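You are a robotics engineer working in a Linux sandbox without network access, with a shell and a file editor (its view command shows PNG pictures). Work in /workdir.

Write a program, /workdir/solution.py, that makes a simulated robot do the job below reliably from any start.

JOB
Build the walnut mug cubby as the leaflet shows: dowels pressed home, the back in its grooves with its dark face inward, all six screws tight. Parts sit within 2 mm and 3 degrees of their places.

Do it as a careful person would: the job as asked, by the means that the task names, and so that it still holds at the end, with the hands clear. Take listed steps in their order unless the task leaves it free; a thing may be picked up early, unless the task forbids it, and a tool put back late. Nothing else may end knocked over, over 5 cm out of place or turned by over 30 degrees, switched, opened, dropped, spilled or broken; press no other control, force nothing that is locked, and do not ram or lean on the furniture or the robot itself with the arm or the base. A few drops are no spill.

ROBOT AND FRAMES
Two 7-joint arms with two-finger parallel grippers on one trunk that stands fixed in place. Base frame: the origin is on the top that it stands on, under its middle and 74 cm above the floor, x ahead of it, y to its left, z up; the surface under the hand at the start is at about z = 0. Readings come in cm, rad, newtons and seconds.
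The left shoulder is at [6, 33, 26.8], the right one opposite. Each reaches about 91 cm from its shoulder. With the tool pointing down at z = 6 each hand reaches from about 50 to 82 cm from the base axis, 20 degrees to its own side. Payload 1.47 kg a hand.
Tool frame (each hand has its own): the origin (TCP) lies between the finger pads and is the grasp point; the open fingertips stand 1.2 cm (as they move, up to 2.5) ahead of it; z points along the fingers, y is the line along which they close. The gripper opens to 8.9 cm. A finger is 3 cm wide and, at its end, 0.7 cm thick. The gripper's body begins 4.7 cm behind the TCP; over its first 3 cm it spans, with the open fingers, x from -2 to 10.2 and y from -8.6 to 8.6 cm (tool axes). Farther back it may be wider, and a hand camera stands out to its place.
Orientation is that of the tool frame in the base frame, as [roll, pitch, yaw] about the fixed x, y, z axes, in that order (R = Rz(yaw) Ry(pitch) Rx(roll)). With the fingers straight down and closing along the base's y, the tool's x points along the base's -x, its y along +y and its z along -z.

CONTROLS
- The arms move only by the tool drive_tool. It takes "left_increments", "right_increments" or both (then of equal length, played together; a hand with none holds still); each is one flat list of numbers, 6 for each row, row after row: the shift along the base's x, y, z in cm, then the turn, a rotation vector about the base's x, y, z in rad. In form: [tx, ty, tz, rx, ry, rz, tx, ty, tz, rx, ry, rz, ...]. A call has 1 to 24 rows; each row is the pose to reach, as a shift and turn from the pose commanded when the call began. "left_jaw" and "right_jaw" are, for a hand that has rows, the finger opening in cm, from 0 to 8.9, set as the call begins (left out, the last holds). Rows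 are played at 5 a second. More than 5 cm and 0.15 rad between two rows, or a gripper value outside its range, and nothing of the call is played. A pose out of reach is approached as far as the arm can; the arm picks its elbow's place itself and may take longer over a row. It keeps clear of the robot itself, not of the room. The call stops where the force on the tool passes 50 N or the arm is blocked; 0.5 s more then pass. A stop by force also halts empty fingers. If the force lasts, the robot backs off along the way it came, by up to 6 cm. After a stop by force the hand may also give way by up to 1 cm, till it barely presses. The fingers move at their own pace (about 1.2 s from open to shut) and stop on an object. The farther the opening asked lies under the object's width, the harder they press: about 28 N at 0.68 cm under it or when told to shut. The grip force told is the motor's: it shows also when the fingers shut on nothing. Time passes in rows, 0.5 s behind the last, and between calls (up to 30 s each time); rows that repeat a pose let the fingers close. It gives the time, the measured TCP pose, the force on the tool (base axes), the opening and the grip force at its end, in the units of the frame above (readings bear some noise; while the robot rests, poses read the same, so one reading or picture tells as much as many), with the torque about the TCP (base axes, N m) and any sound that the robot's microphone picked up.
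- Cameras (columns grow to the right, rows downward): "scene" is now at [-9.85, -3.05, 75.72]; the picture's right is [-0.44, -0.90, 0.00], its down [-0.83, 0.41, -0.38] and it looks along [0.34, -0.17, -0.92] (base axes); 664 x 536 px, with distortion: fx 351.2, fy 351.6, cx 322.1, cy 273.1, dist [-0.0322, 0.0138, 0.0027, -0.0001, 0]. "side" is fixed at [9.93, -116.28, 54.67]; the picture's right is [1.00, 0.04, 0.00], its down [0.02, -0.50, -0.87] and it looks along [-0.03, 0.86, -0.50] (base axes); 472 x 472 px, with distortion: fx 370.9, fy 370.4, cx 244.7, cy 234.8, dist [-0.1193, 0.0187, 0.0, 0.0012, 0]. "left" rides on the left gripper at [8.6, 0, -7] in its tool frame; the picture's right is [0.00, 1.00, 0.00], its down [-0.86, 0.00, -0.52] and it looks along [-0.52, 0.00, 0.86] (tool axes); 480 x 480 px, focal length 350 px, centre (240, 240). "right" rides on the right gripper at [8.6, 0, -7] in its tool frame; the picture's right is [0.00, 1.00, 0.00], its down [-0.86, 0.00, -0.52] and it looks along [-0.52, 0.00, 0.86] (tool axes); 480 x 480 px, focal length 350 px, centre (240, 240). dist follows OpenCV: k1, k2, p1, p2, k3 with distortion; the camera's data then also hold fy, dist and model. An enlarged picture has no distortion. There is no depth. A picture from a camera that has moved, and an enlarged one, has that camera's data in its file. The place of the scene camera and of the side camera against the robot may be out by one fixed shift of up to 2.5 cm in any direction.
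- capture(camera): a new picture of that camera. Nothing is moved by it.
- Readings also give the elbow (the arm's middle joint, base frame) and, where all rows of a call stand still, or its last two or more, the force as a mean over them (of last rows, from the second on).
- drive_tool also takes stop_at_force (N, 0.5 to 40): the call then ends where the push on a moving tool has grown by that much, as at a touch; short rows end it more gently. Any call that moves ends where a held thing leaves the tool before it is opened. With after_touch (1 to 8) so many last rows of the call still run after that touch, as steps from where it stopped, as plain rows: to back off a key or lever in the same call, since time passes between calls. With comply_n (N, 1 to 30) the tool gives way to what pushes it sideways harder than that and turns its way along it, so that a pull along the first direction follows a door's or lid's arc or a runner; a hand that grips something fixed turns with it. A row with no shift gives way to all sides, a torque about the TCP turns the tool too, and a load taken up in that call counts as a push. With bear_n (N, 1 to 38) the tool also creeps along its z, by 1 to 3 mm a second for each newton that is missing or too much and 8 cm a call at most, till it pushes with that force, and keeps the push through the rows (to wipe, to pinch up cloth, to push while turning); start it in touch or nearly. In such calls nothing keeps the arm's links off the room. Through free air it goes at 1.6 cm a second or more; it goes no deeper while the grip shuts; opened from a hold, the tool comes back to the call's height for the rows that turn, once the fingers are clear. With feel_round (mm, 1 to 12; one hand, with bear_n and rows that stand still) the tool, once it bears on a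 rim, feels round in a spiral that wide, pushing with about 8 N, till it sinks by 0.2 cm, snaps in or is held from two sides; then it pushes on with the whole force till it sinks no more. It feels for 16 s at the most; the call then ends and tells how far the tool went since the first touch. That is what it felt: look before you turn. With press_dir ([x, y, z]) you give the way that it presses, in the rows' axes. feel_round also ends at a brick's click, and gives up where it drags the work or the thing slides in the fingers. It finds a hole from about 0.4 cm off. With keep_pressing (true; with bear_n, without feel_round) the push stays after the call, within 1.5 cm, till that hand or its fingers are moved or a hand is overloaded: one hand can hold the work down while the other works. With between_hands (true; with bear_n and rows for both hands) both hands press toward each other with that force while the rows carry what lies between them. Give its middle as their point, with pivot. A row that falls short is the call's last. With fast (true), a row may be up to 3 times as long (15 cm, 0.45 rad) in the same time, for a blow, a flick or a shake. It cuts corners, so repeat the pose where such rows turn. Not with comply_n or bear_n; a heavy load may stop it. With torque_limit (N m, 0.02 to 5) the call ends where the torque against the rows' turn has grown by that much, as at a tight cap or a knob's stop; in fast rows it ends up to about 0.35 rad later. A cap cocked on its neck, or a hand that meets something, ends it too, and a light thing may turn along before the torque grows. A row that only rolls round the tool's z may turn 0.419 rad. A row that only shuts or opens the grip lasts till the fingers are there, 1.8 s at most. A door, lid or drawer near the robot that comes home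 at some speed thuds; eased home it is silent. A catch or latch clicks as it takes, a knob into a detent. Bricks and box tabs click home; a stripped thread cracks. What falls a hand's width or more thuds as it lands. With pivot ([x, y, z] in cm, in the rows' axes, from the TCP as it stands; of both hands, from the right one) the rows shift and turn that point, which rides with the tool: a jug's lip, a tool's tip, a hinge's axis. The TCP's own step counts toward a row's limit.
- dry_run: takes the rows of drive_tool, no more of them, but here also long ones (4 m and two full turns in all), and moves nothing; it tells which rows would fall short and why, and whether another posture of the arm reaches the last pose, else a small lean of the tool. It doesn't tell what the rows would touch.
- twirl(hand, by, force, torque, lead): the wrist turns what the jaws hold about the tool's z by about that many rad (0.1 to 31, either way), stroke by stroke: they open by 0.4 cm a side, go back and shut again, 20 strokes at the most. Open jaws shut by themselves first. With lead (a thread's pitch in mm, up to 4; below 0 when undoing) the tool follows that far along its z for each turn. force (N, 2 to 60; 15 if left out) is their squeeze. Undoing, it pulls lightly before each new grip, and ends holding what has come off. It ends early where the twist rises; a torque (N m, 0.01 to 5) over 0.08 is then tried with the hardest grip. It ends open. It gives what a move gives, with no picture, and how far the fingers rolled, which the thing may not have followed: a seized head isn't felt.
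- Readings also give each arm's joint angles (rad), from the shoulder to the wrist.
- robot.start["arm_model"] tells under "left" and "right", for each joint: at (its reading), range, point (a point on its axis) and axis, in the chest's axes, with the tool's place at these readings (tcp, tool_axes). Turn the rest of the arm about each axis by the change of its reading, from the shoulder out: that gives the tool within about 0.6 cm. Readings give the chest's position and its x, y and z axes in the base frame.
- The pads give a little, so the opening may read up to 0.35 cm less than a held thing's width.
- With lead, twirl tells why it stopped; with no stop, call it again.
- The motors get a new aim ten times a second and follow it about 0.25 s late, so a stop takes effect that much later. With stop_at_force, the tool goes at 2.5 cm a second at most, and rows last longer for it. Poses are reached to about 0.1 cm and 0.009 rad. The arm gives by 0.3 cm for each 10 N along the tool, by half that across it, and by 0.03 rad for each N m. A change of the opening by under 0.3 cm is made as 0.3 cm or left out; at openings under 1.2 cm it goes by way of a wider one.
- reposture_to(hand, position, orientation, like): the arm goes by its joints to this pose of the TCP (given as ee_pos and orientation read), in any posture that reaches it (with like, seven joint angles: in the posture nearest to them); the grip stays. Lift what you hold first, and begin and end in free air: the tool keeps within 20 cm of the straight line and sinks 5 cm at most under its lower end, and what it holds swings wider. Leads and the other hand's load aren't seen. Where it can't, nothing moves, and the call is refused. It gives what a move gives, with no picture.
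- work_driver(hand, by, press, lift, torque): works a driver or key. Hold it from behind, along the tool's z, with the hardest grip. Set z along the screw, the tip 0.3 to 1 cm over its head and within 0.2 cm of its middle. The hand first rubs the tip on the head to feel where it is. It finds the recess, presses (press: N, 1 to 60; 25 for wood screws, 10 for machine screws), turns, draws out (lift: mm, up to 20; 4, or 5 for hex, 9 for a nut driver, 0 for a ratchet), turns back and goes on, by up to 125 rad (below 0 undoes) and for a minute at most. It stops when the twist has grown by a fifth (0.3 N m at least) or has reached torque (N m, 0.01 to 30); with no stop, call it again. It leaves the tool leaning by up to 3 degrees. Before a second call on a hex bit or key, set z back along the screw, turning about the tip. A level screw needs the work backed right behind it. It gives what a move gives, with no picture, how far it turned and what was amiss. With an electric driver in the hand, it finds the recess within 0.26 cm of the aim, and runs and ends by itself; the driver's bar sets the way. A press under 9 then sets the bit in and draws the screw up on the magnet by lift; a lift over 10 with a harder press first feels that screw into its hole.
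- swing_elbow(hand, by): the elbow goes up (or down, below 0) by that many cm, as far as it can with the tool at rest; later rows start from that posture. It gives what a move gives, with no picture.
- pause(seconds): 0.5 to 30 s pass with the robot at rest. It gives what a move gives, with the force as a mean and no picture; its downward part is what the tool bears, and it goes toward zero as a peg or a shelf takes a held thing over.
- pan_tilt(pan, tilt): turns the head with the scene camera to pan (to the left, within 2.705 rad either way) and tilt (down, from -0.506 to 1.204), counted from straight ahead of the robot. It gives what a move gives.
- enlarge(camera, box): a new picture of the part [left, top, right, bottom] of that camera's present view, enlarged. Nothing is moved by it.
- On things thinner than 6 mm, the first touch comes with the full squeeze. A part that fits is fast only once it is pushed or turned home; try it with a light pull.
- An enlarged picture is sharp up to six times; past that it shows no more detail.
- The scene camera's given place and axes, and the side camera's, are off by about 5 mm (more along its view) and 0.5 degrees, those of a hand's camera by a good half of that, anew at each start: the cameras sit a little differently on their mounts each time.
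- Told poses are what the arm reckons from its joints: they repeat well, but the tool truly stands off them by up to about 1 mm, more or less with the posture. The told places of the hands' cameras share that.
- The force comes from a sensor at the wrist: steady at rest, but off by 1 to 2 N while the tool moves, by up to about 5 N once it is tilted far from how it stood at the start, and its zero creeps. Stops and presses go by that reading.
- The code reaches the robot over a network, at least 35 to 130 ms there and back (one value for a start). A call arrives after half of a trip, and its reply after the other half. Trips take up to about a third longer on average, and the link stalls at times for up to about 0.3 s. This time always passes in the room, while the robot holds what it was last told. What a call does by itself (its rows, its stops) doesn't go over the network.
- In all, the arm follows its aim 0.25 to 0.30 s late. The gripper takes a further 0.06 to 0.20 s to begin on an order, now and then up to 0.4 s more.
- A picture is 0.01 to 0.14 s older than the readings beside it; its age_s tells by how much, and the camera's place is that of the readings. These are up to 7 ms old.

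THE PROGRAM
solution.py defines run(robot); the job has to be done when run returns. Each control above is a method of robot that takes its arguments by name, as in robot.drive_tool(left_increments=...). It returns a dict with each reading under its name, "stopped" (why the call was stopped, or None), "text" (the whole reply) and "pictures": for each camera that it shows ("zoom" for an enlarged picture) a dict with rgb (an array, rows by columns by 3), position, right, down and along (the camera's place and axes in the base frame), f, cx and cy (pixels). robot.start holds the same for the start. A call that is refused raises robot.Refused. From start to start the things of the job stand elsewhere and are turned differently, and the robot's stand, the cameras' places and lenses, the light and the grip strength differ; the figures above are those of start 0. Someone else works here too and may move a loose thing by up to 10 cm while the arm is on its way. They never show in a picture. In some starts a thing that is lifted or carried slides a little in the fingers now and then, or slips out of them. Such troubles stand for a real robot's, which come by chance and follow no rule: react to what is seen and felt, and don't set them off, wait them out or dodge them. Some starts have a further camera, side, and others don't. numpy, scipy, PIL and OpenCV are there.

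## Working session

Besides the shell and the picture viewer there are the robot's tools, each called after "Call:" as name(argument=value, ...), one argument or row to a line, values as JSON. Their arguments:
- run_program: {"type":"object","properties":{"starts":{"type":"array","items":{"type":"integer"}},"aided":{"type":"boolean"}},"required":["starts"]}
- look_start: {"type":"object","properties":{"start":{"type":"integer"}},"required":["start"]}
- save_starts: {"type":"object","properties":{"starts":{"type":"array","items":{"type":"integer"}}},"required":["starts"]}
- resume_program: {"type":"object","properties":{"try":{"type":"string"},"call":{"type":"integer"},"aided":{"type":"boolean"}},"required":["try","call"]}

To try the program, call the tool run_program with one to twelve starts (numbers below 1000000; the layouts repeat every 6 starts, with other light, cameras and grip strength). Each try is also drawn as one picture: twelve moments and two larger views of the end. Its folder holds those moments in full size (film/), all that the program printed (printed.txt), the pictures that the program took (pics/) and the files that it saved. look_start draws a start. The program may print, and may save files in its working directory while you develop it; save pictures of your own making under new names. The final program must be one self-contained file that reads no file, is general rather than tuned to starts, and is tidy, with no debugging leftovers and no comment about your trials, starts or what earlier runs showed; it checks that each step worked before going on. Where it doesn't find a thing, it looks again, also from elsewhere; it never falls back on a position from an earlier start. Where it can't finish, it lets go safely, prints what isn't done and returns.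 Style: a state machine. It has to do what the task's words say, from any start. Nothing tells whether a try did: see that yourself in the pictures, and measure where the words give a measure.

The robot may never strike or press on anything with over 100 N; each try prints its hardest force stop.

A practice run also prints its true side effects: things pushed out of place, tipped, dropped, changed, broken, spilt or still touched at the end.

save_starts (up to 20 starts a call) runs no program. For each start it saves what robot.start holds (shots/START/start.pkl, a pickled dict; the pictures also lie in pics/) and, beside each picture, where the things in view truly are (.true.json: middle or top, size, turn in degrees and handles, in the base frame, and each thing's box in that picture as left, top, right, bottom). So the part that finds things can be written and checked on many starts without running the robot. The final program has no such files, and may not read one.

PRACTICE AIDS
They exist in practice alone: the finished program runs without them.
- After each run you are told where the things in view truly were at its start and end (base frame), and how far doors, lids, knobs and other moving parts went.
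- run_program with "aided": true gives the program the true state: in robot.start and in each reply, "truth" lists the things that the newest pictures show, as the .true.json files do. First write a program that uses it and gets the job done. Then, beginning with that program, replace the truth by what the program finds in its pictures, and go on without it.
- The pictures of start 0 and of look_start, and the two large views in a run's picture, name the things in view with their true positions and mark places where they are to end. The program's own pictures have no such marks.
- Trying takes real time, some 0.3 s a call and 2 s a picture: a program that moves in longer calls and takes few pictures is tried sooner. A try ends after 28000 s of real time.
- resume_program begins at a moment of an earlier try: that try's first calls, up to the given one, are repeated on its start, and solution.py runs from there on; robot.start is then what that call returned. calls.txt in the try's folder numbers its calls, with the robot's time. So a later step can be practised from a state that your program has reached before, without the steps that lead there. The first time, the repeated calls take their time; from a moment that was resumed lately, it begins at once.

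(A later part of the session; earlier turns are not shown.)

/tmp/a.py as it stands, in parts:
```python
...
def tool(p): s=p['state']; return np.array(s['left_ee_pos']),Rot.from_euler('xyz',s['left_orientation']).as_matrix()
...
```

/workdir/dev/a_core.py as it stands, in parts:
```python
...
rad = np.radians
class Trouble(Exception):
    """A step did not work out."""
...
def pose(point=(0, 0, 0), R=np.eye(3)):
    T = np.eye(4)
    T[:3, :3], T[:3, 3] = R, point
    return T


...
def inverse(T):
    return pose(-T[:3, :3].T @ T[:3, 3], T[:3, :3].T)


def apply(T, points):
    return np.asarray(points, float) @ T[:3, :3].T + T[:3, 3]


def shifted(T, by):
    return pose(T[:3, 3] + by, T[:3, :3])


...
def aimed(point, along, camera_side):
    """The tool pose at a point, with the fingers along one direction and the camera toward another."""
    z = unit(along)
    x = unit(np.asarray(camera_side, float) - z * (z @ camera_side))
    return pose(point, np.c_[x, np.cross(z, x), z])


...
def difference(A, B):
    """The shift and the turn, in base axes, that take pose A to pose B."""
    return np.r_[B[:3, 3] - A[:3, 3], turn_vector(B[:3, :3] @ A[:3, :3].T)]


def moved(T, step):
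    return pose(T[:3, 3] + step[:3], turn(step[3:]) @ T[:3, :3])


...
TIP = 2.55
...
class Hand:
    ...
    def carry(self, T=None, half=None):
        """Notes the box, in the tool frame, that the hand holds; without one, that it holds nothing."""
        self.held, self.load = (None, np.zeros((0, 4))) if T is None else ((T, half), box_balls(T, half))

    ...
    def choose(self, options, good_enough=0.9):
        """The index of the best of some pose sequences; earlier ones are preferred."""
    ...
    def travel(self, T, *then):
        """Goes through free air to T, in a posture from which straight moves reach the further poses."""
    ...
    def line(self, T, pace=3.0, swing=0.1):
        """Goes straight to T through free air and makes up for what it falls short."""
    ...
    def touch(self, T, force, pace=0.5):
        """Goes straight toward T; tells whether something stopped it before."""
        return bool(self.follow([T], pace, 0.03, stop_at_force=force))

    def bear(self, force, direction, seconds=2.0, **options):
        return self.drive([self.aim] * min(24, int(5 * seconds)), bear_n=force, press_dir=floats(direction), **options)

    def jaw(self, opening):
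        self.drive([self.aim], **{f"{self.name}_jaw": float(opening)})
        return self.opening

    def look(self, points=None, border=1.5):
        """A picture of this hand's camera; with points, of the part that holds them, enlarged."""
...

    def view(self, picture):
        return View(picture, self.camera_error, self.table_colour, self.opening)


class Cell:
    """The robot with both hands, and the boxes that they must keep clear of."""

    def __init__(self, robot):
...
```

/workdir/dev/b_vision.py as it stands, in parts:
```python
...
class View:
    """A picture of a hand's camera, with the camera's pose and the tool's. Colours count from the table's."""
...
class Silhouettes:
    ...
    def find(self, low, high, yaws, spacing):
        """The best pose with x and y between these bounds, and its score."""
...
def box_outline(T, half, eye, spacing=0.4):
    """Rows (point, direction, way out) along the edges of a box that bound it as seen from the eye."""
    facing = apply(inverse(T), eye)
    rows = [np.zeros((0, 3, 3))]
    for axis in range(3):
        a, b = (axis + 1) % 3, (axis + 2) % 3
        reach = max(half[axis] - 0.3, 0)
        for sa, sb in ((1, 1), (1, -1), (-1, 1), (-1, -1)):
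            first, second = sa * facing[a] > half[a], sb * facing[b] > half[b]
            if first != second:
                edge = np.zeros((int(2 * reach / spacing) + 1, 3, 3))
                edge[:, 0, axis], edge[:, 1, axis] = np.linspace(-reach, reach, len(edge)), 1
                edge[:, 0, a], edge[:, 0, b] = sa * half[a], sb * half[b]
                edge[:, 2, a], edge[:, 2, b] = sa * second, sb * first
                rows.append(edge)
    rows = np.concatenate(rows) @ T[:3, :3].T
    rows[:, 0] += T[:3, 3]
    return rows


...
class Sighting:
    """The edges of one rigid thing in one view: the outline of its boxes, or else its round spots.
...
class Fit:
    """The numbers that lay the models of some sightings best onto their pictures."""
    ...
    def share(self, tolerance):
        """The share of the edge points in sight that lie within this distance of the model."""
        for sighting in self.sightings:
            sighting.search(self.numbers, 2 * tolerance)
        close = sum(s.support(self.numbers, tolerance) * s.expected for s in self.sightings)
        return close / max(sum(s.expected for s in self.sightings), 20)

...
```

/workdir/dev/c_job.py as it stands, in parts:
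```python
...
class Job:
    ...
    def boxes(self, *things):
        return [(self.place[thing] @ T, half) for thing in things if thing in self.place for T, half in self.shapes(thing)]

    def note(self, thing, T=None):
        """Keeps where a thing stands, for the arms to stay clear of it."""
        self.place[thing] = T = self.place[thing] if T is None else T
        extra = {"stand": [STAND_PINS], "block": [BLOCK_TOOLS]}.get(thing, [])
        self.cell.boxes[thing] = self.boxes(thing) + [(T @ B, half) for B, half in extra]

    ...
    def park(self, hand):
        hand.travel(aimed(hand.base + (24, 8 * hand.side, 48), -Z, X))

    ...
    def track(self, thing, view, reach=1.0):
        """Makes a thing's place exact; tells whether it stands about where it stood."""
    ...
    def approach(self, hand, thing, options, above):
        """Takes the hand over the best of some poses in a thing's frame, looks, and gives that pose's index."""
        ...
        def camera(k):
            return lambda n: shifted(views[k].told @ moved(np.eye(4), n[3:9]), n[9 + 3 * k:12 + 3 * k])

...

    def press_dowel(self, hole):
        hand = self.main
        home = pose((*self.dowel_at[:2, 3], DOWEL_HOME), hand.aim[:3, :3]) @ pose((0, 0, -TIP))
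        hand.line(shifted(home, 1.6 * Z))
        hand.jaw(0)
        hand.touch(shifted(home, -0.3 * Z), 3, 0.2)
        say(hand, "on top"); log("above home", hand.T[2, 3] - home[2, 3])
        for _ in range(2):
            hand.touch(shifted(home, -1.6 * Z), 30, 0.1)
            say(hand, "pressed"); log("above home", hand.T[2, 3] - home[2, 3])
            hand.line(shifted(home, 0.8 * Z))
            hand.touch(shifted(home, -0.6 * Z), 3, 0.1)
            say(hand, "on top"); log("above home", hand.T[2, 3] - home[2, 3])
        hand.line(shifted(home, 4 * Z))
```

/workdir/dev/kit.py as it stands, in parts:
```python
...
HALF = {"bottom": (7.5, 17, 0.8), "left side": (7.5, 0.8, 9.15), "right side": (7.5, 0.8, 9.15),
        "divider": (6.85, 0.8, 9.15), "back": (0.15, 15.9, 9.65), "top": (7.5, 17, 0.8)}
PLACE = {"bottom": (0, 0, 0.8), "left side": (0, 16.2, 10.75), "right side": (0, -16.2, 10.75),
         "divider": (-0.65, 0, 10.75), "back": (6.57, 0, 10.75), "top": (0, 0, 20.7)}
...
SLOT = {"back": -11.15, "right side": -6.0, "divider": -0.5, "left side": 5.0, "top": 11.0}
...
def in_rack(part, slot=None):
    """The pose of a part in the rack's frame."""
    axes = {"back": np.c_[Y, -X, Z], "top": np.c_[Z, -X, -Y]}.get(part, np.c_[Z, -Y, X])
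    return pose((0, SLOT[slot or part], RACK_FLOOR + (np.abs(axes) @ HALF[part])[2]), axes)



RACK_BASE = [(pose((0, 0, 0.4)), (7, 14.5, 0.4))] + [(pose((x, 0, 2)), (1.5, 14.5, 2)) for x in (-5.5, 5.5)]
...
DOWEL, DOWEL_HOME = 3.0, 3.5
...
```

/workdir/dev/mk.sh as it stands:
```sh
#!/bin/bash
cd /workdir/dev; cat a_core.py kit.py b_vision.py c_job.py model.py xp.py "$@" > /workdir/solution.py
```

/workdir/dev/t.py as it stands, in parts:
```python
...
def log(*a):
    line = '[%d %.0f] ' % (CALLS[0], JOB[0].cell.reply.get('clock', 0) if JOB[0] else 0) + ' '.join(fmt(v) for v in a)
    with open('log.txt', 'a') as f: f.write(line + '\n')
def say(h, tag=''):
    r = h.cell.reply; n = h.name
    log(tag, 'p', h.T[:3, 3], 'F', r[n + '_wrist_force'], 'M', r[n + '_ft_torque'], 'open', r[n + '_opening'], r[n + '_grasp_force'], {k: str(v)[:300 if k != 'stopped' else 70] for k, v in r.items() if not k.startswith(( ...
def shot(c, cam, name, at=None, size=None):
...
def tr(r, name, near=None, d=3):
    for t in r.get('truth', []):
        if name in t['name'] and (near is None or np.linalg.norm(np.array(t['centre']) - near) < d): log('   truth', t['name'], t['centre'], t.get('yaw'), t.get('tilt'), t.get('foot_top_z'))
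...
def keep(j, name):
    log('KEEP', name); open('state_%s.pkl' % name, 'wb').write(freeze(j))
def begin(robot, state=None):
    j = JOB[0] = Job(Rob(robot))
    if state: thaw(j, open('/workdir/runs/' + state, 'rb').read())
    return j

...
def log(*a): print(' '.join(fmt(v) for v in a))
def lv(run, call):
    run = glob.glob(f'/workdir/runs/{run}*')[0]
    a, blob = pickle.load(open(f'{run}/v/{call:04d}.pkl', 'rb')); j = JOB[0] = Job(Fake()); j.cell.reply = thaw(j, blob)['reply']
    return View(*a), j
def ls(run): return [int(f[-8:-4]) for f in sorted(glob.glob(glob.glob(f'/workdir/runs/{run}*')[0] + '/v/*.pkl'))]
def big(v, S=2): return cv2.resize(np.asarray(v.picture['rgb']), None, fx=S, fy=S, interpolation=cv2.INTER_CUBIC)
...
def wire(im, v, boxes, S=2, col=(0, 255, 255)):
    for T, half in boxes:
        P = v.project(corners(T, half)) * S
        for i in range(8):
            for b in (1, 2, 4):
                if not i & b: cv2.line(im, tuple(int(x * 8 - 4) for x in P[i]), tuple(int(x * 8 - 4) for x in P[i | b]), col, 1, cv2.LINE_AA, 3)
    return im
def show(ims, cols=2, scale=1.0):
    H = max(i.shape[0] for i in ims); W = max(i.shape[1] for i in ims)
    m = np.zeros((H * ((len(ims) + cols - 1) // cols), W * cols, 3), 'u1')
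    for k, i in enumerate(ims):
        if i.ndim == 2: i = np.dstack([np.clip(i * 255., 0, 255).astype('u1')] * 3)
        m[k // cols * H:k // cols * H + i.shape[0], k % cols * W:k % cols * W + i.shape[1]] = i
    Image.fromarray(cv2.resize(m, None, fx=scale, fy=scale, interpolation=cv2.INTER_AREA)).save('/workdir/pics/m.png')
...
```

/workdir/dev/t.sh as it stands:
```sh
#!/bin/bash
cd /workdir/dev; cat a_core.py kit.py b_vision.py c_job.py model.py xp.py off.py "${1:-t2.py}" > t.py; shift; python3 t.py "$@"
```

```bash
cd /workdir/runs; cat $(ls -d 0* | tail -1)/log.txt
```

```text
[82 144] calibration [-0.022 -0.054  0.     0.191  0.013 -0.089 -0.001  0.004  0.001  0.033 -0.008  0.012  0.    -0.009 -0.003 -0.024 -0.008 -0.003 -0.008  0.025  0.016] [0.981 1.    0.729 1.    0.984 0.875 0.996 0.74 ] [0.024 0.024 0.004 0.075 0.053 0.024 0.001 0.002 0.004 0.025 0.027 0.028 0.026 0.026 0.027 0.033 0.033 0.028 0.033 0.033 0.028]
[86 152] track stand [-0.328 -0.327  0.03 ] share 0.892 [0.892] doubt [0.025 0.041 0.005]
[88 153] pins [ 0.116  0.108 -0.036 -0.032  0.127  0.136 -0.052 -0.049  0.136  0.15  -0.048 -0.05 ]
[92 158] track stand [ 0.14   0.083 -0.065] share 1 [0.921] doubt [0.014 0.014 0.003]
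[94 161] at dowel p [11.72 -2.9   6.12] F [-0.2  0.1  0.1] M [-0.02 -0.04  0.  ] open 2.05 0.1 {}
[96 164] lifted p [11.7  -2.95 11.17] F [-0.5  0.3 -0.1] M [-0.05 -0.05  0.01] open 0.76 27.9 {}
[100 171] track cubby [0.116 0.028 0.111] share 1 [0.965 0.75 ] doubt [0.019 0.016 0.002]
[102 174] touch p [23.67 39.66  5.8 ] F [-0.4 -0.2 -1.2] M [-0.03  0.02  0.01] open 0.76 28.3 {'stopped': 'stopped in row 8 (left hand): the force on the tool changed by as much'}
[102 174] sunk [ 0.068 -0.014  0.42 ]
[103 176] pushed p [23.81 39.69  5.7 ] F [-0.7  0.2 -1. ] M [-0.08  0.    0.01] open 0.76 27.8 {'stopped': 'stopped in row 6 (left hand): the force on the tool changed by as much'}
[103 176] sunk [-0.072 -0.044  0.52 ]
[108 182] on top p [24.3  39.97  6.38] F [-0.2  0.3  0.3] M [-0.05 -0.05  0.02] open 0 22.4 {'stopped': 'stopped in row 9 (left hand): the force on the tool changed by as much'}
[108 182] above home 0.419
[109 186] pressed p [24.38 40.01  5.87] F [-0.8  0.9  2.9] M [-0.03 -0.03  0.02] open 0 21.8 {'stopped': 'stopped in row 17 (left hand): the force on the tool changed by as muc'}
[109 186] above home -0.0908
[112 191] on top p [24.33 39.96  5.93] F [-0.5  0.3  0.5] M [-0.06 -0.05  0.01] open 0 22.2 {'stopped': 'stopped in row 10 (left hand): the force on the tool changed by as muc'}
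[112 191] above home -0.0308
[113 194] pressed p [24.5  40.04  5.84] F [0.2 1.3 3.1] M [-0.05 -0.03  0.02] open 0 22.1 {'stopped': 'stopped in row 13 (left hand): the force on the tool changed by as muc'}
[113 194] above home -0.121
[116 198] on top p [24.35 40.01  5.9 ] F [-0.3  0.3  0.5] M [-0.01 -0.1   0.02] open 0 21.4 {'stopped': 'stopped in row 11 (left hand): the force on the tool changed by as muc'}
[116 198] above home -0.0608
[123 208] track stand [-0.019 -0.003 -0.031] share 1 [0.957] doubt [0.016 0.029 0.004]
[125 211] at dowel p [12.   -5.95  6.09] F [-0.6  0.1  0. ] M [ 0.   -0.09 -0.02] open 2.01 0 {}
[127 214] lifted p [12.   -6.   11.09] F [-0.5  0.2  0.2] M [-0.05 -0.06 -0.01] open 0.76 28 {}
[133 224] track cubby [ 0.1    0.044 -0.379] share 0.95 [0.929 1.   ] doubt [0.035 0.014 0.003]
[135 227] touch p [32.18 39.69  5.78] F [ 0.3  1.1 -2.3] M [-0.05  0.05  0.04] open 0.76 27.9 {'stopped': 'stopped in row 8 (left hand): the force on the tool changed by as much'}
[135 227] sunk [ 0.027 -0.021  0.41 ]
[136 230] pushed p [32.23 39.68  5.27] F [-0.5  0.3 -1.8] M [-0.11  0.06  0.03] open 0.76 28 {'stopped': 'stopped in row 10 (left hand): the force on the tool changed by as muc'}
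[136 230] sunk [-0.023 -0.011  0.92 ]
[142 237] on top p [32.86 39.75  6.25] F [-0.2  0.5  0.3] M [-0.08 -0.03  0.03] open 0 23.3 {'stopped': 'stopped in row 9 (left hand): the force on the tool changed by as much'}
[142 237] above home 0.292
[143 241] pressed p [33.26 39.78  5.72] F [-0.6  0.4  2.1] M [-0.13 -0.03  0.04] open 0 21.8 {'stopped': 'stopped in row 18 (left hand): the force on the tool changed by as muc'}
[143 241] above home -0.238
[146 245] on top p [32.98 39.71  5.82] F [-0.2  0.1  0.3] M [-0.04 -0.03  0.01] open 0 22.1 {'stopped': 'stopped in row 12 (left hand): the force on the tool changed by as muc'}
[146 245] above home -0.138
[147 249] pressed p [33.22 39.8   5.68] F [-1.1 -2.1  6.2] M [-0.18  0.05  0.08] open 0 21.5 {'stopped': 'stopped in row 15 (left hand): the force on the tool changed by as muc'}
[147 249] above home -0.278
[151 254] on top p [32.88 39.72  5.79] F [-0.1  0.4  0. ] M [-0.06 -0.03  0.02] open 0 23 {'stopped': 'stopped in row 12 (left hand): the force on the tool changed by as muc'}
[151 254] above home -0.168
[152 255] KEEP dowels
```

```bash
cd /workdir/dev
python3 - <<'E'
s=open('c_job.py').read()
old=s[s.index('    def press_dowel'):]
new='''    def press_home(self, spot, R, force):
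        """Presses down on a spot with the shut fingertips; gives how far above that spot the part then stands."""
        hand, home = self.main, pose(spot, R) @ pose((0, 0, -TIP))
        hand.line(shifted(home, 2.4 * Z))
        hand.jaw(0)
        hand.touch(shifted(home, -0.3 * Z), 3, 0.3)
        say(hand, "on top"); log("above home", hand.T[2, 3] - home[2, 3])
        hand.touch(shifted(home, -1.8 * Z), force, 0.15)
        say(hand, "pressed"); log("above home", hand.T[2, 3] - home[2, 3])
        hand.line(pose((*home[:2, 3], hand.T[2, 3] + 0.7), R))
        hand.touch(shifted(home, -0.6 * Z), 3, 0.1)
        height = hand.T[2, 3] - home[2, 3]
        log("above home", height)
        hand.line(shifted(home, 3.5 * Z))
        return height

    def press_dowel(self, hole):
        if self.press_home((*self.dowel_at[:2, 3], DOWEL_HOME), self.main.aim[:3, :3], 30) > 0.12:
            raise Trouble("the dowel isn't home")

    # boards in the hands

    def locate_in_rack(self, part, view):
        """The pose of one board in the rack, where it has some play."""
        T = self.place["rack"] @ pose((0, SLOT[part], 2))
        inside = inverse(pose((0, SLOT[part], 2))) @ in_rack(part)
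        others = [(self.place["rack"] @ B, half) for B, half in RACK_BASE + [(in_rack(p), HALF[p]) for p in self.racked if p != part]]
        sighting = Sighting(view, lambda n: T @ moved(np.eye(4), n) @ inside, [(np.eye(4), HALF[part])], others + self.boxes("cubby"))
        fit = Fit([sighting], (0.5, 0.15, 0.05, 0.015, 0.002, 0.015), 1.0)
        log("in rack", part, fit.numbers, fit.support, fit.share(0.1), fit.doubt)
        return sighting.place(fit.numbers)

    def fetch_board(self, part):
        hand = self.main
        self.find("rack")
        hand.jaw(2 * min(HALF[part]) + 1.6)
        grip = RACK_GRIP[part]
        self.approach(hand, "rack", [in_rack(part) @ grip], 12)
        grip = self.locate_in_rack(part, hand.look()) @ grip
        hand.line(shifted(grip, 5 * Z))
        hand.touch(grip, 6)
        say(hand, "at board")
        hand.jaw(0)
        hand.carry(inverse(RACK_GRIP[part]), HALF[part])
        self.racked.remove(part)
        self.note("rack")
        hand.line(shifted(hand.aim, 5 * Z), 1.0)
        say(hand, "lifted")
        hand.line(shifted(hand.aim, 18 * Z), 2.0)
        self.measure_held(hand)

    def measure_held(self, hand):
        """Finds how the board lies in the hand, with that hand's own camera."""
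        (T, half), view = hand.held, hand.look()
        hiders = self.boxes(*(thing for thing in self.place if thing != "leaflet"))
        sighting = Sighting(view, lambda n: view.tool @ moved(np.eye(4), n) @ T, [(np.eye(4), half)], hiders)
        fit = Fit([sighting], (0.4, 0.1, 0.4, 0.015, 0.06, 0.015), 1.0)
        log("held", hand.name, fit.numbers, "share", fit.share(0.08), fit.support, "doubt", fit.doubt)
        hand.carry(moved(np.eye(4), fit.numbers) @ T, half)

    def meeting(self, x, y, heading):
        """A board's pose in the air between the arms, lying flat with its z toward the main arm's side."""
        side = self.main.side
        along, across = (np.array([np.cos(a), side * np.sin(a), 0]) for a in (rad(heading), rad(heading + 90)))
        return pose((x, y * side, 42), np.c_[across, np.cross(along, across), along])

    def hand_over(self, giver, meetings, grip):
        taker, back = giver.other, pose((0, 0, -8))
        holds = [T @ inverse(giver.held[0]) for T in meetings]
        hold = holds[giver.choose([[T, T @ back] for T in holds])]
        giver.travel(hold, hold @ back)
        self.measure_held(giver)
        board, half = giver.T @ giver.held[0], giver.held[1]
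        taker.jaw(4.5)
        taker.travel(board @ grip @ back, board @ grip)
        taker.look()
        taker.touch(board @ grip, 6)
        say(taker, "reached")
        taker.jaw(0)
        say(taker, "took"); say(giver, "giver")
        giver.jaw(4.5)
        say(taker, "alone")
        taker.carry(inverse(taker.T) @ board, half)
        giver.carry()
        giver.line(giver.aim @ back)
        self.measure_held(taker)

    def set_upright(self, part):
        hand = self.main
        seat = pose(PLACE[part])
        hand.travel(self.place["cubby"] @ shifted(seat, (-9, 0, 12)) @ inverse(hand.held[0]))
        self.measure_held(hand)
        self.approach(hand, "cubby", [seat @ inverse(hand.held[0])], 4)
        home = self.place["cubby"] @ seat @ inverse(hand.held[0])
        hand.line(shifted(home, 2.5 * Z))
        hand.look()
        hand.touch(home, 5, 0.15)
        say(hand, "touch"); log("above", hand.T[:3, 3] - home[:3, 3])
        if hand.T[2, 3] - home[2, 3] > 1.6:
            hand.bear(10, -Z, feel_round=4)
            say(hand, "felt"); log("above", hand.T[:3, 3] - home[:3, 3])
        for force in (15, 25, 35):
            hand.touch(shifted(hand.aim, -3 * Z), force, 0.15)
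            say(hand, "pushed"); log("above", hand.T[:3, 3] - home[:3, 3])
        hand.look()
'''
s=s.replace(old,new)
open('c_job.py','w').write(s)
s=open('b_vision.py').read()
s=s.replace("edge = np.zeros((int(2 * reach / spacing) + 1, 3, 3))","edge = np.zeros((max(int(2 * reach / spacing) + 1, 6 * (reach > 0)), 3, 3))")
open('b_vision.py','w').write(s)
E
cat >> kit.py <<'E'

# The tool's poses from a board's frame: in the rack, at the dowel end, and at the upper end.
RACK_GRIP = {"left side": aimed((6.5, 0, 1.5), -X, Z), "right side": aimed((8.1, 0, 1.5), -X, Z),
             "divider": aimed((6.3, 0, 1.5), -X, Z), "back": aimed((0, 0, 8.6), -Z, -Y), "top": aimed((6.2, 0, 0), -X, -Y)}
FOOT_GRIP = aimed((-1, 0, -7.65), Z, -X)
HEAD_GRIP = aimed((1, 0, 8), -Z, X)
E
cat > e15.py <<'E'
def run(robot):
    j = begin(robot, '018_start5/state_dowels.pkl'); c = j.cell; h = j.main
    for hh in c.hands: hh.held = None
    h.line(shifted(h.aim, 5 * Z))
    j.fetch_board('left side'); keep(j, 'fetched'); shot(c, 'side', 's1')
    j.hand_over(j.main, [j.meeting(43, 0, 75), j.meeting(43, -8, 60)], FOOT_GRIP); shot(c, 'side', 's2'); keep(j, 'one')
    j.hand_over(j.far, [j.meeting(43, 0, 90), j.meeting(43, -8, 90)], HEAD_GRIP); shot(c, 'side', 's3')
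    j.park(j.far); keep(j, 'two')
    j.set_upright('left side'); keep(j, 'set'); tr(shot(c, 'side', 's4'), 'cubby')
E
./mk.sh e15.py
```

```text
(no output)
```

Call:
resume_program(
  try="018_start5",
  call=152,
  aided=true,
)

```text
start 5: the program ran to its end; ended at 396 s after 74 calls; force stops 0; side effects: mug cubby side l is still touched; picture: runs/019_start5/film.png
truly, at the start (base frame, cm): cubby bottom middle [21.4, 25.7, 0.8], turned -96.0 degrees; cubby side middle [24.2, 73.5, 8.3], turned 17.0 degrees; cubby side middle [27.4, 63.0, 8.3], turned 17.0 degrees; cubby divider middle [25.8, 68.2, 7.7], turned 17.0 degrees; cubby back middle [28.9, 57.9, 10.5], turned 17.0 degrees; cubby top middle [22.5, 79.3, 8.3], turned 17.0 degrees; wooden dowel middle [11.6, -2.9, 3.0], turned -82.0 degrees; wooden dowel middle [12.0, -5.9, 3.0], turned -82.0 degrees; wooden dowel middle [13.3, -14.8, 3.0], turned -82.0 degrees; wooden dowel middle [13.8, -17.8, 3.0], turned -82.0 degrees; wooden dowel middle [15.4, -8.4, 3.0], turned -82.0 degrees; wooden dowel middle [15.9, -11.4, 3.0], turned -82.0 degrees; cross screwdriver middle [31.0, -5.9, 10.1], turned -90.0 degrees; electric cross screwdriver middle [30.9, -14.3, 15.9], turned -90.0 degrees; way bar (green end pushed in: it drives in; red: o middle [30.4, -14.3, 10.8], slid to 0.5 (shut -0.5, open 0.5); board holder middle [25.6, 68.7, 2.0], turned -73.0 degrees
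truly, at the end (base frame, cm): cubby bottom middle [28.5, 23.7, 0.8], turned -90.0 degrees; cubby side middle [29.1, 39.9, 12.3], turned 18.0 degrees; cubby side middle [27.4, 63.0, 8.3], turned 17.0 degrees; cubby divider middle [25.8, 68.2, 7.7], turned 17.0 degrees; cubby back middle [28.9, 57.9, 10.5], turned 17.0 degrees; cubby top middle [22.5, 79.3, 8.3], turned 17.0 degrees; wooden dowel middle [13.3, -14.8, 3.0], turned -82.0 degrees; wooden dowel middle [13.8, -17.8, 3.0], turned -82.0 degrees; wooden dowel middle [15.4, -8.4, 3.0], turned -82.0 degrees; wooden dowel middle [15.8, -11.4, 3.0], turned -82.0 degrees; leaflet middle [54.7, 22.4, 13.3], turned -106.0 degrees; board holder middle [25.6, 68.7, 2.0], turned -73.0 degrees; electric cross screwdriver middle [30.9, -14.3, 15.9], turned -90.0 degrees
truly, parts that move: way bar (green end pushed in: it drives in; red: o slides from -5 (shut) to 5 (open) mm: 5 at the start, 5 to 5 on the way, 5 at the end; electric cross screwdriver shaft turns from 0 (shut) to 360 (open) degrees: -0 at the start, -0 to -0 on the way, -0 at the end
```

```bash
cd /workdir/runs; cat $(ls -d 0* | tail -1)/log.txt
```

```text
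[158 264] track rack [-0.117 -0.481  0.193] share 0.832 [0.429] doubt [0.027 0.015 0.001]
[162 269] track rack [ 0.191  0.003 -0.19 ] share 0.848 [0.563] doubt [0.013 0.008 0.001]
[164 270] in rack left side [-0.06  -0.087 -0.001 -0.008 -0.    -0.003] 0.523 0.697 [0.026 0.06  0.05  0.005 0.002 0.002]
[166 274] at board p [25.64 74.01 14.72] F [-0.4  0.5 -0.3] M [-0.07 -0.07  0.  ] open 3.2 0 {}
[168 277] lifted p [25.67 74.   19.77] F [-0.1  0.7 -2.7] M [-0.1  -0.06  0.01] open 1.58 27.9 {}
[171 281] held left [-0.043 -0.008  0.023 -0.    -0.011 -0.003] share 0.34 0.32 doubt [0.341 0.03  0.177 0.015 0.025 0.007]
[171 281] KEEP fetched
[178 297] held left [-0.013  0.004  0.073  0.008  0.007  0.   ] share 1 0.991 doubt [0.02  0.022 0.097 0.002 0.003 0.004]
[183 307] reached p [42.03 -7.62 41.93] F [ 1.8  3.4 -0.6] M [ 0.1  -0.06  0.14] open 4.52 0.1 {}
[184 308] took p [42.02 -7.63 41.91] F [ 1.8  3.1 -0.7] M [0.17 0.03 0.18] open 1.58 28.1 {}
[184 308] giver p [37.05  3.23 42.01] F [-0.4  0.3 -2.8] M [-0.02 -0.01 -0.04] open 1.58 27.4 {}
[185 310] alone p [42.05 -7.61 41.88] F [ 2.   3.5 -0.4] M [-0.16 -0.02  0.16] open 1.58 27.9 {}
[188 312] held right [-0.356  0.026  0.195 -0.007 -0.007  0.007] share 0.89 0.856 doubt [0.046 0.059 0.236 0.002 0.005 0.01 ]
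[189 312] KEEP one
[192 315] held right [-0.028  0.001  0.17   0.001  0.004  0.001] share 0.924 0.873 doubt [0.04  0.058 0.213 0.001 0.004 0.01 ]
[200 340] reached p [41.97  8.07 42.  ] F [-0.8  0.4 -0.8] M [-0.14  0.    0.14] open 4.46 0 {}
[201 341] took p [41.97  8.09 41.97] F [-0.7  0.5 -1. ] M [-0.04 -0.04  0.15] open 1.58 27.8 {}
[201 341] giver p [44.32 -7.93 42.12] F [ 2.7  4.1 -2.4] M [-0.18  0.01  0.41] open 1.58 28.3 {}
[202 342] alone p [41.96  8.1  41.91] F [-0.3  0.4 -0.7] M [0.1  0.02 0.06] open 1.58 27.8 {}
[205 345] held left [-0.494  0.032  0.197 -0.009 -0.004  0.004] share 0.95 0.941 doubt [0.042 0.033 0.118 0.001 0.005 0.006]
[207 349] KEEP two
[212 360] held left [-0.103  0.     0.134  0.012  0.061  0.003] share 0.904 0.88 doubt [0.056 0.024 0.149 0.007 0.025 0.005]
[215 363] track cubby [-0.038  0.057  0.391] share 0.794 [0.49  0.812] doubt [0.023 0.029 0.002]
[219 367] touch p [30.21 39.68 21.12] F [ 0.2  0.3 -0.1] M [-0.04  0.06  0.03] open 1.58 27.5 {'stopped': 'stopped in row 7 (left hand): the force on the tool changed by as much'}
[219 367] above [ 0.092 -0.049  2.063]
[220 385] felt p [29.96 40.03 20.78] F [ 2.2 -0.6  7.4] M [-0.27  0.07  0.14] open 1.58 28 {'the left tool went since the first touch': '[-0.23, 0.33, -0.29]'}
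[220 385] above [-0.158  0.301  1.723]
[221 387] pushed p [30.28 40.06 20.64] F [-1.7 -1.6  0.9] M [-0.09 -0.12  0.02] open 1.58 28 {'stopped': 'stopped in row 9 (left hand): the force on the tool changed by as much'}
[221 387] above [0.162 0.331 1.583]
[222 390] pushed p [30.63 40.12 20.5 ] F [-2.3 -1.6  2.2] M [-0.1  -0.16 -0.09] open 1.58 27.7 {'stopped': 'stopped in row 11 (left hand): the force on the tool changed by as muc'}
[222 390] above [0.512 0.391 1.443]
[223 394] pushed p [31.16 40.18 18.94] F [-0.7 -4.  27.2] M [-0.17  0.1  -0.06] open 1.58 27.9 {}
[223 394] above [ 1.042  0.451 -0.117]
[225 395] KEEP set
[226 395]    truth cubby bottom [28.5 23.7  0.8] -90 180 [0.  1.6]
[226 395]    truth cubby side [29.1 39.9 12.3] 18 89 [ 2.6 22. ]
[226 395]    truth cubby side [27.4 63.   8.3] 17 90 [ 0.8 15.8]
[226 395]    truth cubby divider [25.8 68.2  7.7] 17 90 [ 0.8 14.5]
[226 395]    truth cubby back [28.9 57.9 10.5] 17 89 [ 0.8 20.1]
[226 395]    truth cubby top [22.5 79.3  8.3] 17 90 [ 0.8 15.8]
```

```bash
cd /workdir/dev; cat > t2.py <<'E'
print(ls('019'))
ims=[]
for c in ls('019')[3:]:
    v,j=lv('019',c); im=big(v,1)
    for h in j.cell.hands:
        if h.held: wire(im,v,[(h.T@h.held[0],h.held[1])],1,(0,160,160))
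    cv2.putText(im,str(c),(5,20),0,.7,(255,255,0),2); ims.append(im)
show(ims,4,1)
E
./t.sh t2.py
```

```text
[158, 162, 164, 171, 178, 182, 188, 192, 199, 205, 212, 215, 218, 225]
```

View /workdir/pics/m.png

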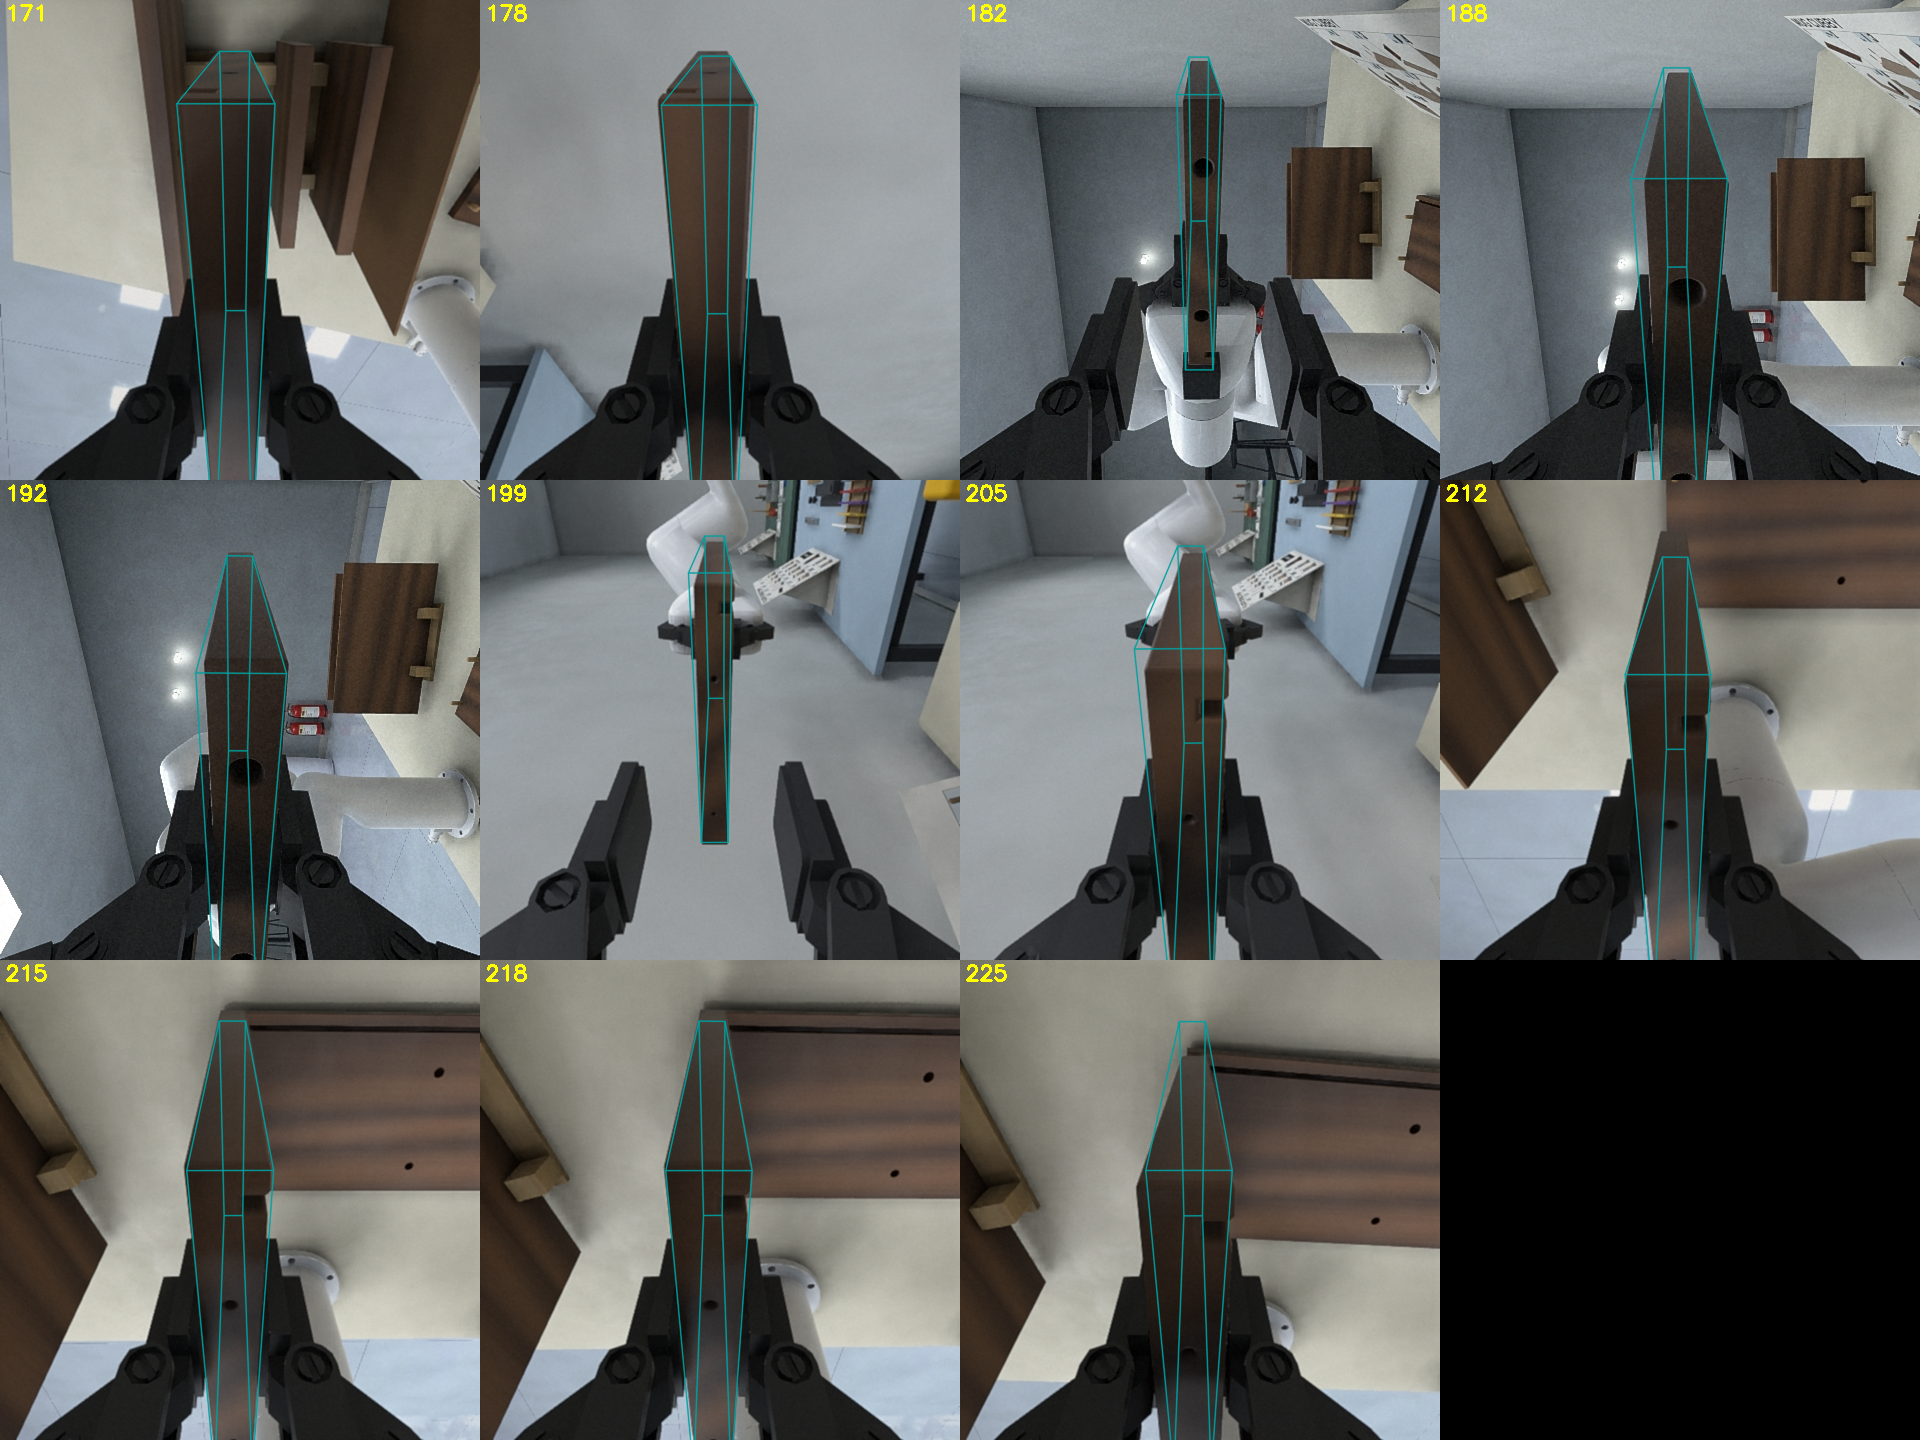

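```bash
cd /workdir/dev; cat > t2.py <<'E'
ims=[]
for c in (212,215,218,225):
    v,j=lv('019',c); im=big(v,5); h=j.main
    if c==212: h.held=lv('019',215)[1].main.held
    wire(im,v,[(v.tool@h.held[0],h.held[1])]+j.boxes('cubby'),5,(0,160,160))
    ims.append(np.clip(im[150:650,950:1450]*1.5,0,255).astype('u1'))
    log(c, v.tool@h.held[0], j.place['cubby'], inverse(j.place['cubby'])@v.tool@h.held[0])
show(ims,4,1)
E
./t.sh t2.py; grep -n "" ../runs/019_start5/calls.txt | sed -n 219,224p | cut -c1-400
```

```text
212 (20.11 39.75 22.53 | 0.73 -3.46 0.14) (28.75 23.49 0.00 | 0.36) (-8.53 16.31 22.53 | 0.71 -3.46 -0.21)
215 (28.67 39.68 14.71 | -0.08 -0.18 0.51) (28.75 23.49 0.00 | 0.36) (0.02 16.19 14.71 | -0.08 -0.18 0.16)
218 (28.54 39.67 13.20 | -0.38 0.02 1.02) (28.71 23.54 0.00 | 0.75) (0.03 16.12 13.20 | -0.38 0.02 0.28)
225 (29.96 40.06 10.56 | -0.32 -2.38 4.89) (28.71 23.54 0.00 | 0.75) (1.47 16.50 10.56 | -0.34 -2.38 4.15)
219:219 367.4 s drive_tool
220:220 384.6 s drive_tool
221:221 386.9 s drive_tool
222:222 389.7 s drive_tool
223:223 394.3 s drive_tool
224:224 395.4 s pause
```

View /workdir/pics/m.png

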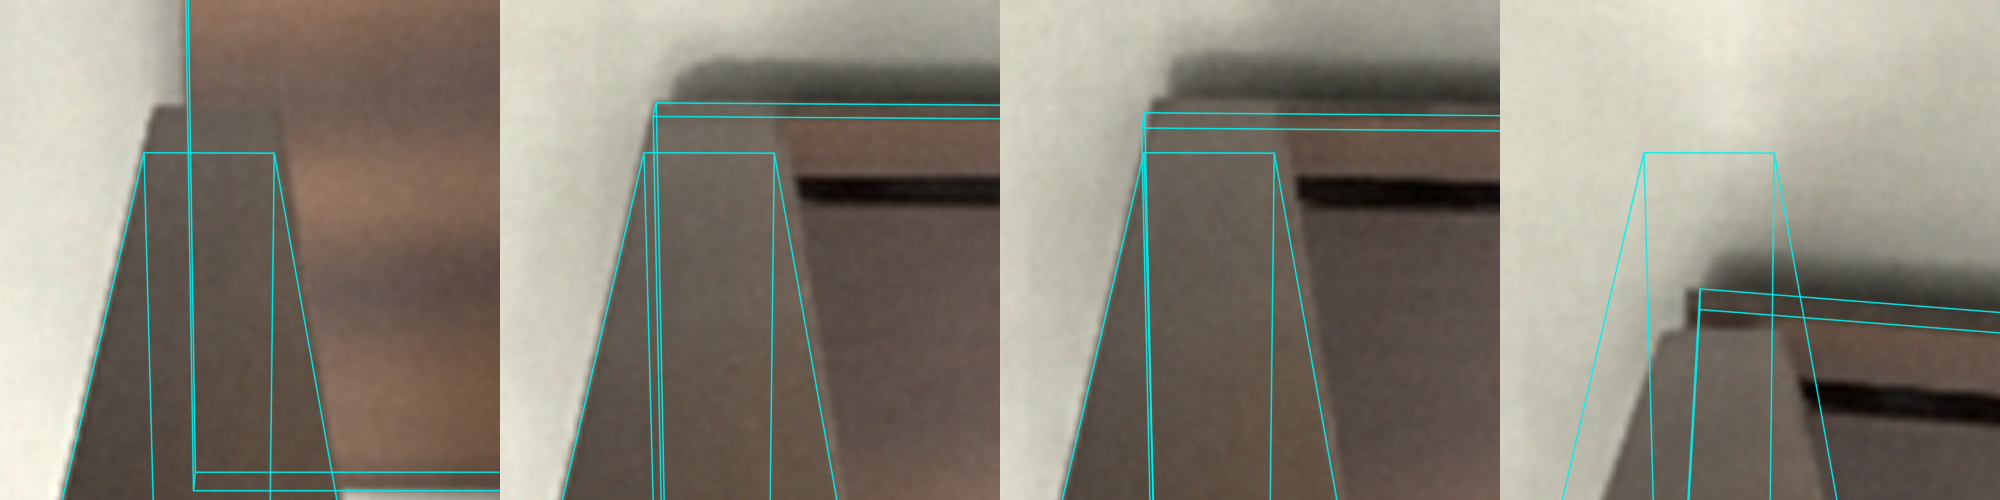

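```bash
cd /workdir/dev; python3 - <<'E'
s=open('c_job.py').read()
old=s[s.index('    def measure_held'):s.index('    def meeting')]
new='''    def measure_held(self, holder, views):
        """Finds how the board lies in a hand; tells whether the views show it there."""
        T, half = holder.held
        hiders, tool = self.boxes(*(thing for thing in self.place if thing != "leaflet")), holder.tool_in(views[0])
        sightings = [Sighting(view, lambda n: tool @ moved(np.eye(4), n) @ T, [(np.eye(4), half)], hiders) for view in views]
        fit = Fit(sightings, (0.4, 0.15, 0.4, 0.015, 0.08, 0.008), 2.0)
        share = fit.share(0.08)
        log("held", holder.name, fit.numbers, "share", share, fit.support, "doubt", fit.doubt)
        if share > 0.6:
            holder.carry(moved(np.eye(4), fit.numbers) @ T, half)
        return share > 0.6

'''
s=s.replace(old,new)
s=s.replace('''        hand.line(shifted(hand.aim, 18 * Z), 2.0)
        self.measure_held(hand)
''','''        hand.line(shifted(hand.aim, 18 * Z), 2.0)
''')
old=s[s.index('        self.measure_held(giver)'):]
new='''        board, half = giver.T @ giver.held[0], giver.held[1]
        taker.jaw(4.5)
        taker.travel(board @ grip @ back, board @ grip)
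        self.measure_held(giver, [taker.look()])
        board = giver.T @ giver.held[0]
        taker.line(board @ grip @ pose((0, 0, -5)))
        taker.touch(board @ grip, 6)
        taker.jaw(0)
        say(taker, "took"); say(giver, "giver")
        giver.jaw(4.5)
        taker.carry(inverse(taker.T) @ board, half)
        giver.carry()
        giver.line(giver.aim @ back)

    def aim_upright(self, part):
        hand, seat = self.main, pose(PLACE[part])
        self.approach(hand, "cubby", [shifted(seat, 2.2 * X) @ inverse(hand.held[0])], 4)
        for _ in range(2):
            foot = apply(hand.T @ hand.held[0], np.array(HALF[part]) * (1, 0, -1))
            views = [hand.look(), hand.look(foot, 4)]
            self.measure_held(hand, views)
            self.track("cubby", views[0], 0.3)
            log("in hand", hand.held[0])
            hover = self.place["cubby"] @ shifted(seat, (2.2, 0, 2.6)) @ inverse(hand.held[0])
            log("move", difference(hand.T, hover))
            hand.line(hover)
        return self.place["cubby"] @ seat @ inverse(hand.held[0])
'''
s=s.replace(old,new)
open('c_job.py','w').write(s)
s=open('a_core.py').read()
s=s.replace('''    def view(self, picture):
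        return View(picture, self.camera_error, self.table_colour, self.opening)
''','''    def view(self, picture):
        return View(picture, self.camera_error, self.table_colour, self.opening)

    def tool_in(self, view):
        """This hand's pose when a picture was just taken; its own camera tells that most exactly."""
        return view.tool if np.linalg.norm((view.tool - self.T)[:3, 3]) < 1 else self.T
''')
open('a_core.py','w').write(s)
E
sed -i 's/HEAD_GRIP = aimed((1, 0, 8), -Z, X)/HEAD_GRIP = aimed((0.3, 0, 7.6), -Z, X)/' kit.py
cat > e16.py <<'E'
def run(robot):
    j = begin(robot, '019_start5/state_one.pkl'); c = j.cell; h = j.main
    j.hand_over(j.far, [j.meeting(43, 0, 90), j.meeting(43, -8, 90)], HEAD_GRIP)
    j.measure_held(h, [h.look()])
    j.park(j.far); keep(j, 'two')
    home = j.aim_upright('left side'); keep(j, 'hover')
    for off in ((0, 0), (.1, 0), (-.1, 0), (0, .1), (0, -.1), (.2, 0), (-.2, 0), (0, .2), (0, -.2)):
        T = shifted(home, (*off, 0))
        h.line(shifted(T, (0, 0, 2.8))); h.line(shifted(T, 2.3 * Z))
        p = h.T[:3, 3] - home[:3, 3]
        h.touch(shifted(T, 1.0 * Z), 3, 0.1)
        log(off, 'from', p, 'to', h.T[:3, 3] - home[:3, 3])
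        h.line(shifted(T, 2.8 * Z))
    j.aim_upright('left side')
E
./mk.sh e16.py
```

```text
(no output)
```

Call:
resume_program(
  try="019_start5",
  call=189,
)

```text
start 5: the program ran to its end; ended at 443 s after 98 calls; force stops 0; side effects: mug cubby side l is still touched; picture: runs/020_start5/film.png
truly, at the start (base frame, cm): cubby bottom middle [21.4, 25.7, 0.8], turned -96.0 degrees; cubby side middle [24.2, 73.5, 8.3], turned 17.0 degrees; cubby side middle [27.4, 63.0, 8.3], turned 17.0 degrees; cubby divider middle [25.8, 68.2, 7.7], turned 17.0 degrees; cubby back middle [28.9, 57.9, 10.5], turned 17.0 degrees; cubby top middle [22.5, 79.3, 8.3], turned 17.0 degrees; wooden dowel middle [11.6, -2.9, 3.0], turned -82.0 degrees; wooden dowel middle [12.0, -5.9, 3.0], turned -82.0 degrees; wooden dowel middle [13.3, -14.8, 3.0], turned -82.0 degrees; wooden dowel middle [13.8, -17.8, 3.0], turned -82.0 degrees; wooden dowel middle [15.4, -8.4, 3.0], turned -82.0 degrees; wooden dowel middle [15.9, -11.4, 3.0], turned -82.0 degrees; cross screwdriver middle [31.0, -5.9, 10.1], turned -90.0 degrees; electric cross screwdriver middle [30.9, -14.3, 15.9], turned -90.0 degrees; way bar (green end pushed in: it drives in; red: o middle [30.4, -14.3, 10.8], slid to 0.5 (shut -0.5, open 0.5); board holder middle [25.6, 68.7, 2.0], turned -73.0 degrees
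truly, at the end (base frame, cm): cubby bottom middle [30.7, 24.1, 0.8], turned -90.0 degrees; cubby side middle [32.9, 40.3, 13.3], turned 5.0 degrees; cubby side middle [27.4, 63.0, 8.3], turned 17.0 degrees; cubby divider middle [25.8, 68.2, 7.7], turned 17.0 degrees; cubby back middle [28.9, 57.9, 10.5], turned 17.0 degrees; cubby top middle [22.5, 79.3, 8.3], turned 17.0 degrees; wooden dowel middle [13.3, -14.8, 3.0], turned -82.0 degrees; wooden dowel middle [13.8, -17.8, 3.0], turned -82.0 degrees; wooden dowel middle [15.4, -8.4, 3.0], turned -82.0 degrees; wooden dowel middle [15.8, -11.4, 3.0], turned -82.0 degrees; leaflet middle [54.7, 22.4, 13.3], turned -106.0 degrees; board holder middle [25.6, 68.7, 2.0], turned -73.0 degrees; electric cross screwdriver middle [30.9, -14.3, 15.9], turned -90.0 degrees
truly, parts that move: way bar (green end pushed in: it drives in; red: o slides from -5 (shut) to 5 (open) mm: 5 at the start, 5 to 5 on the way, 5 at the end; electric cross screwdriver shaft turns from 0 (shut) to 360 (open) degrees: -0 at the start, -0 to -0 on the way, -0 at the end
```

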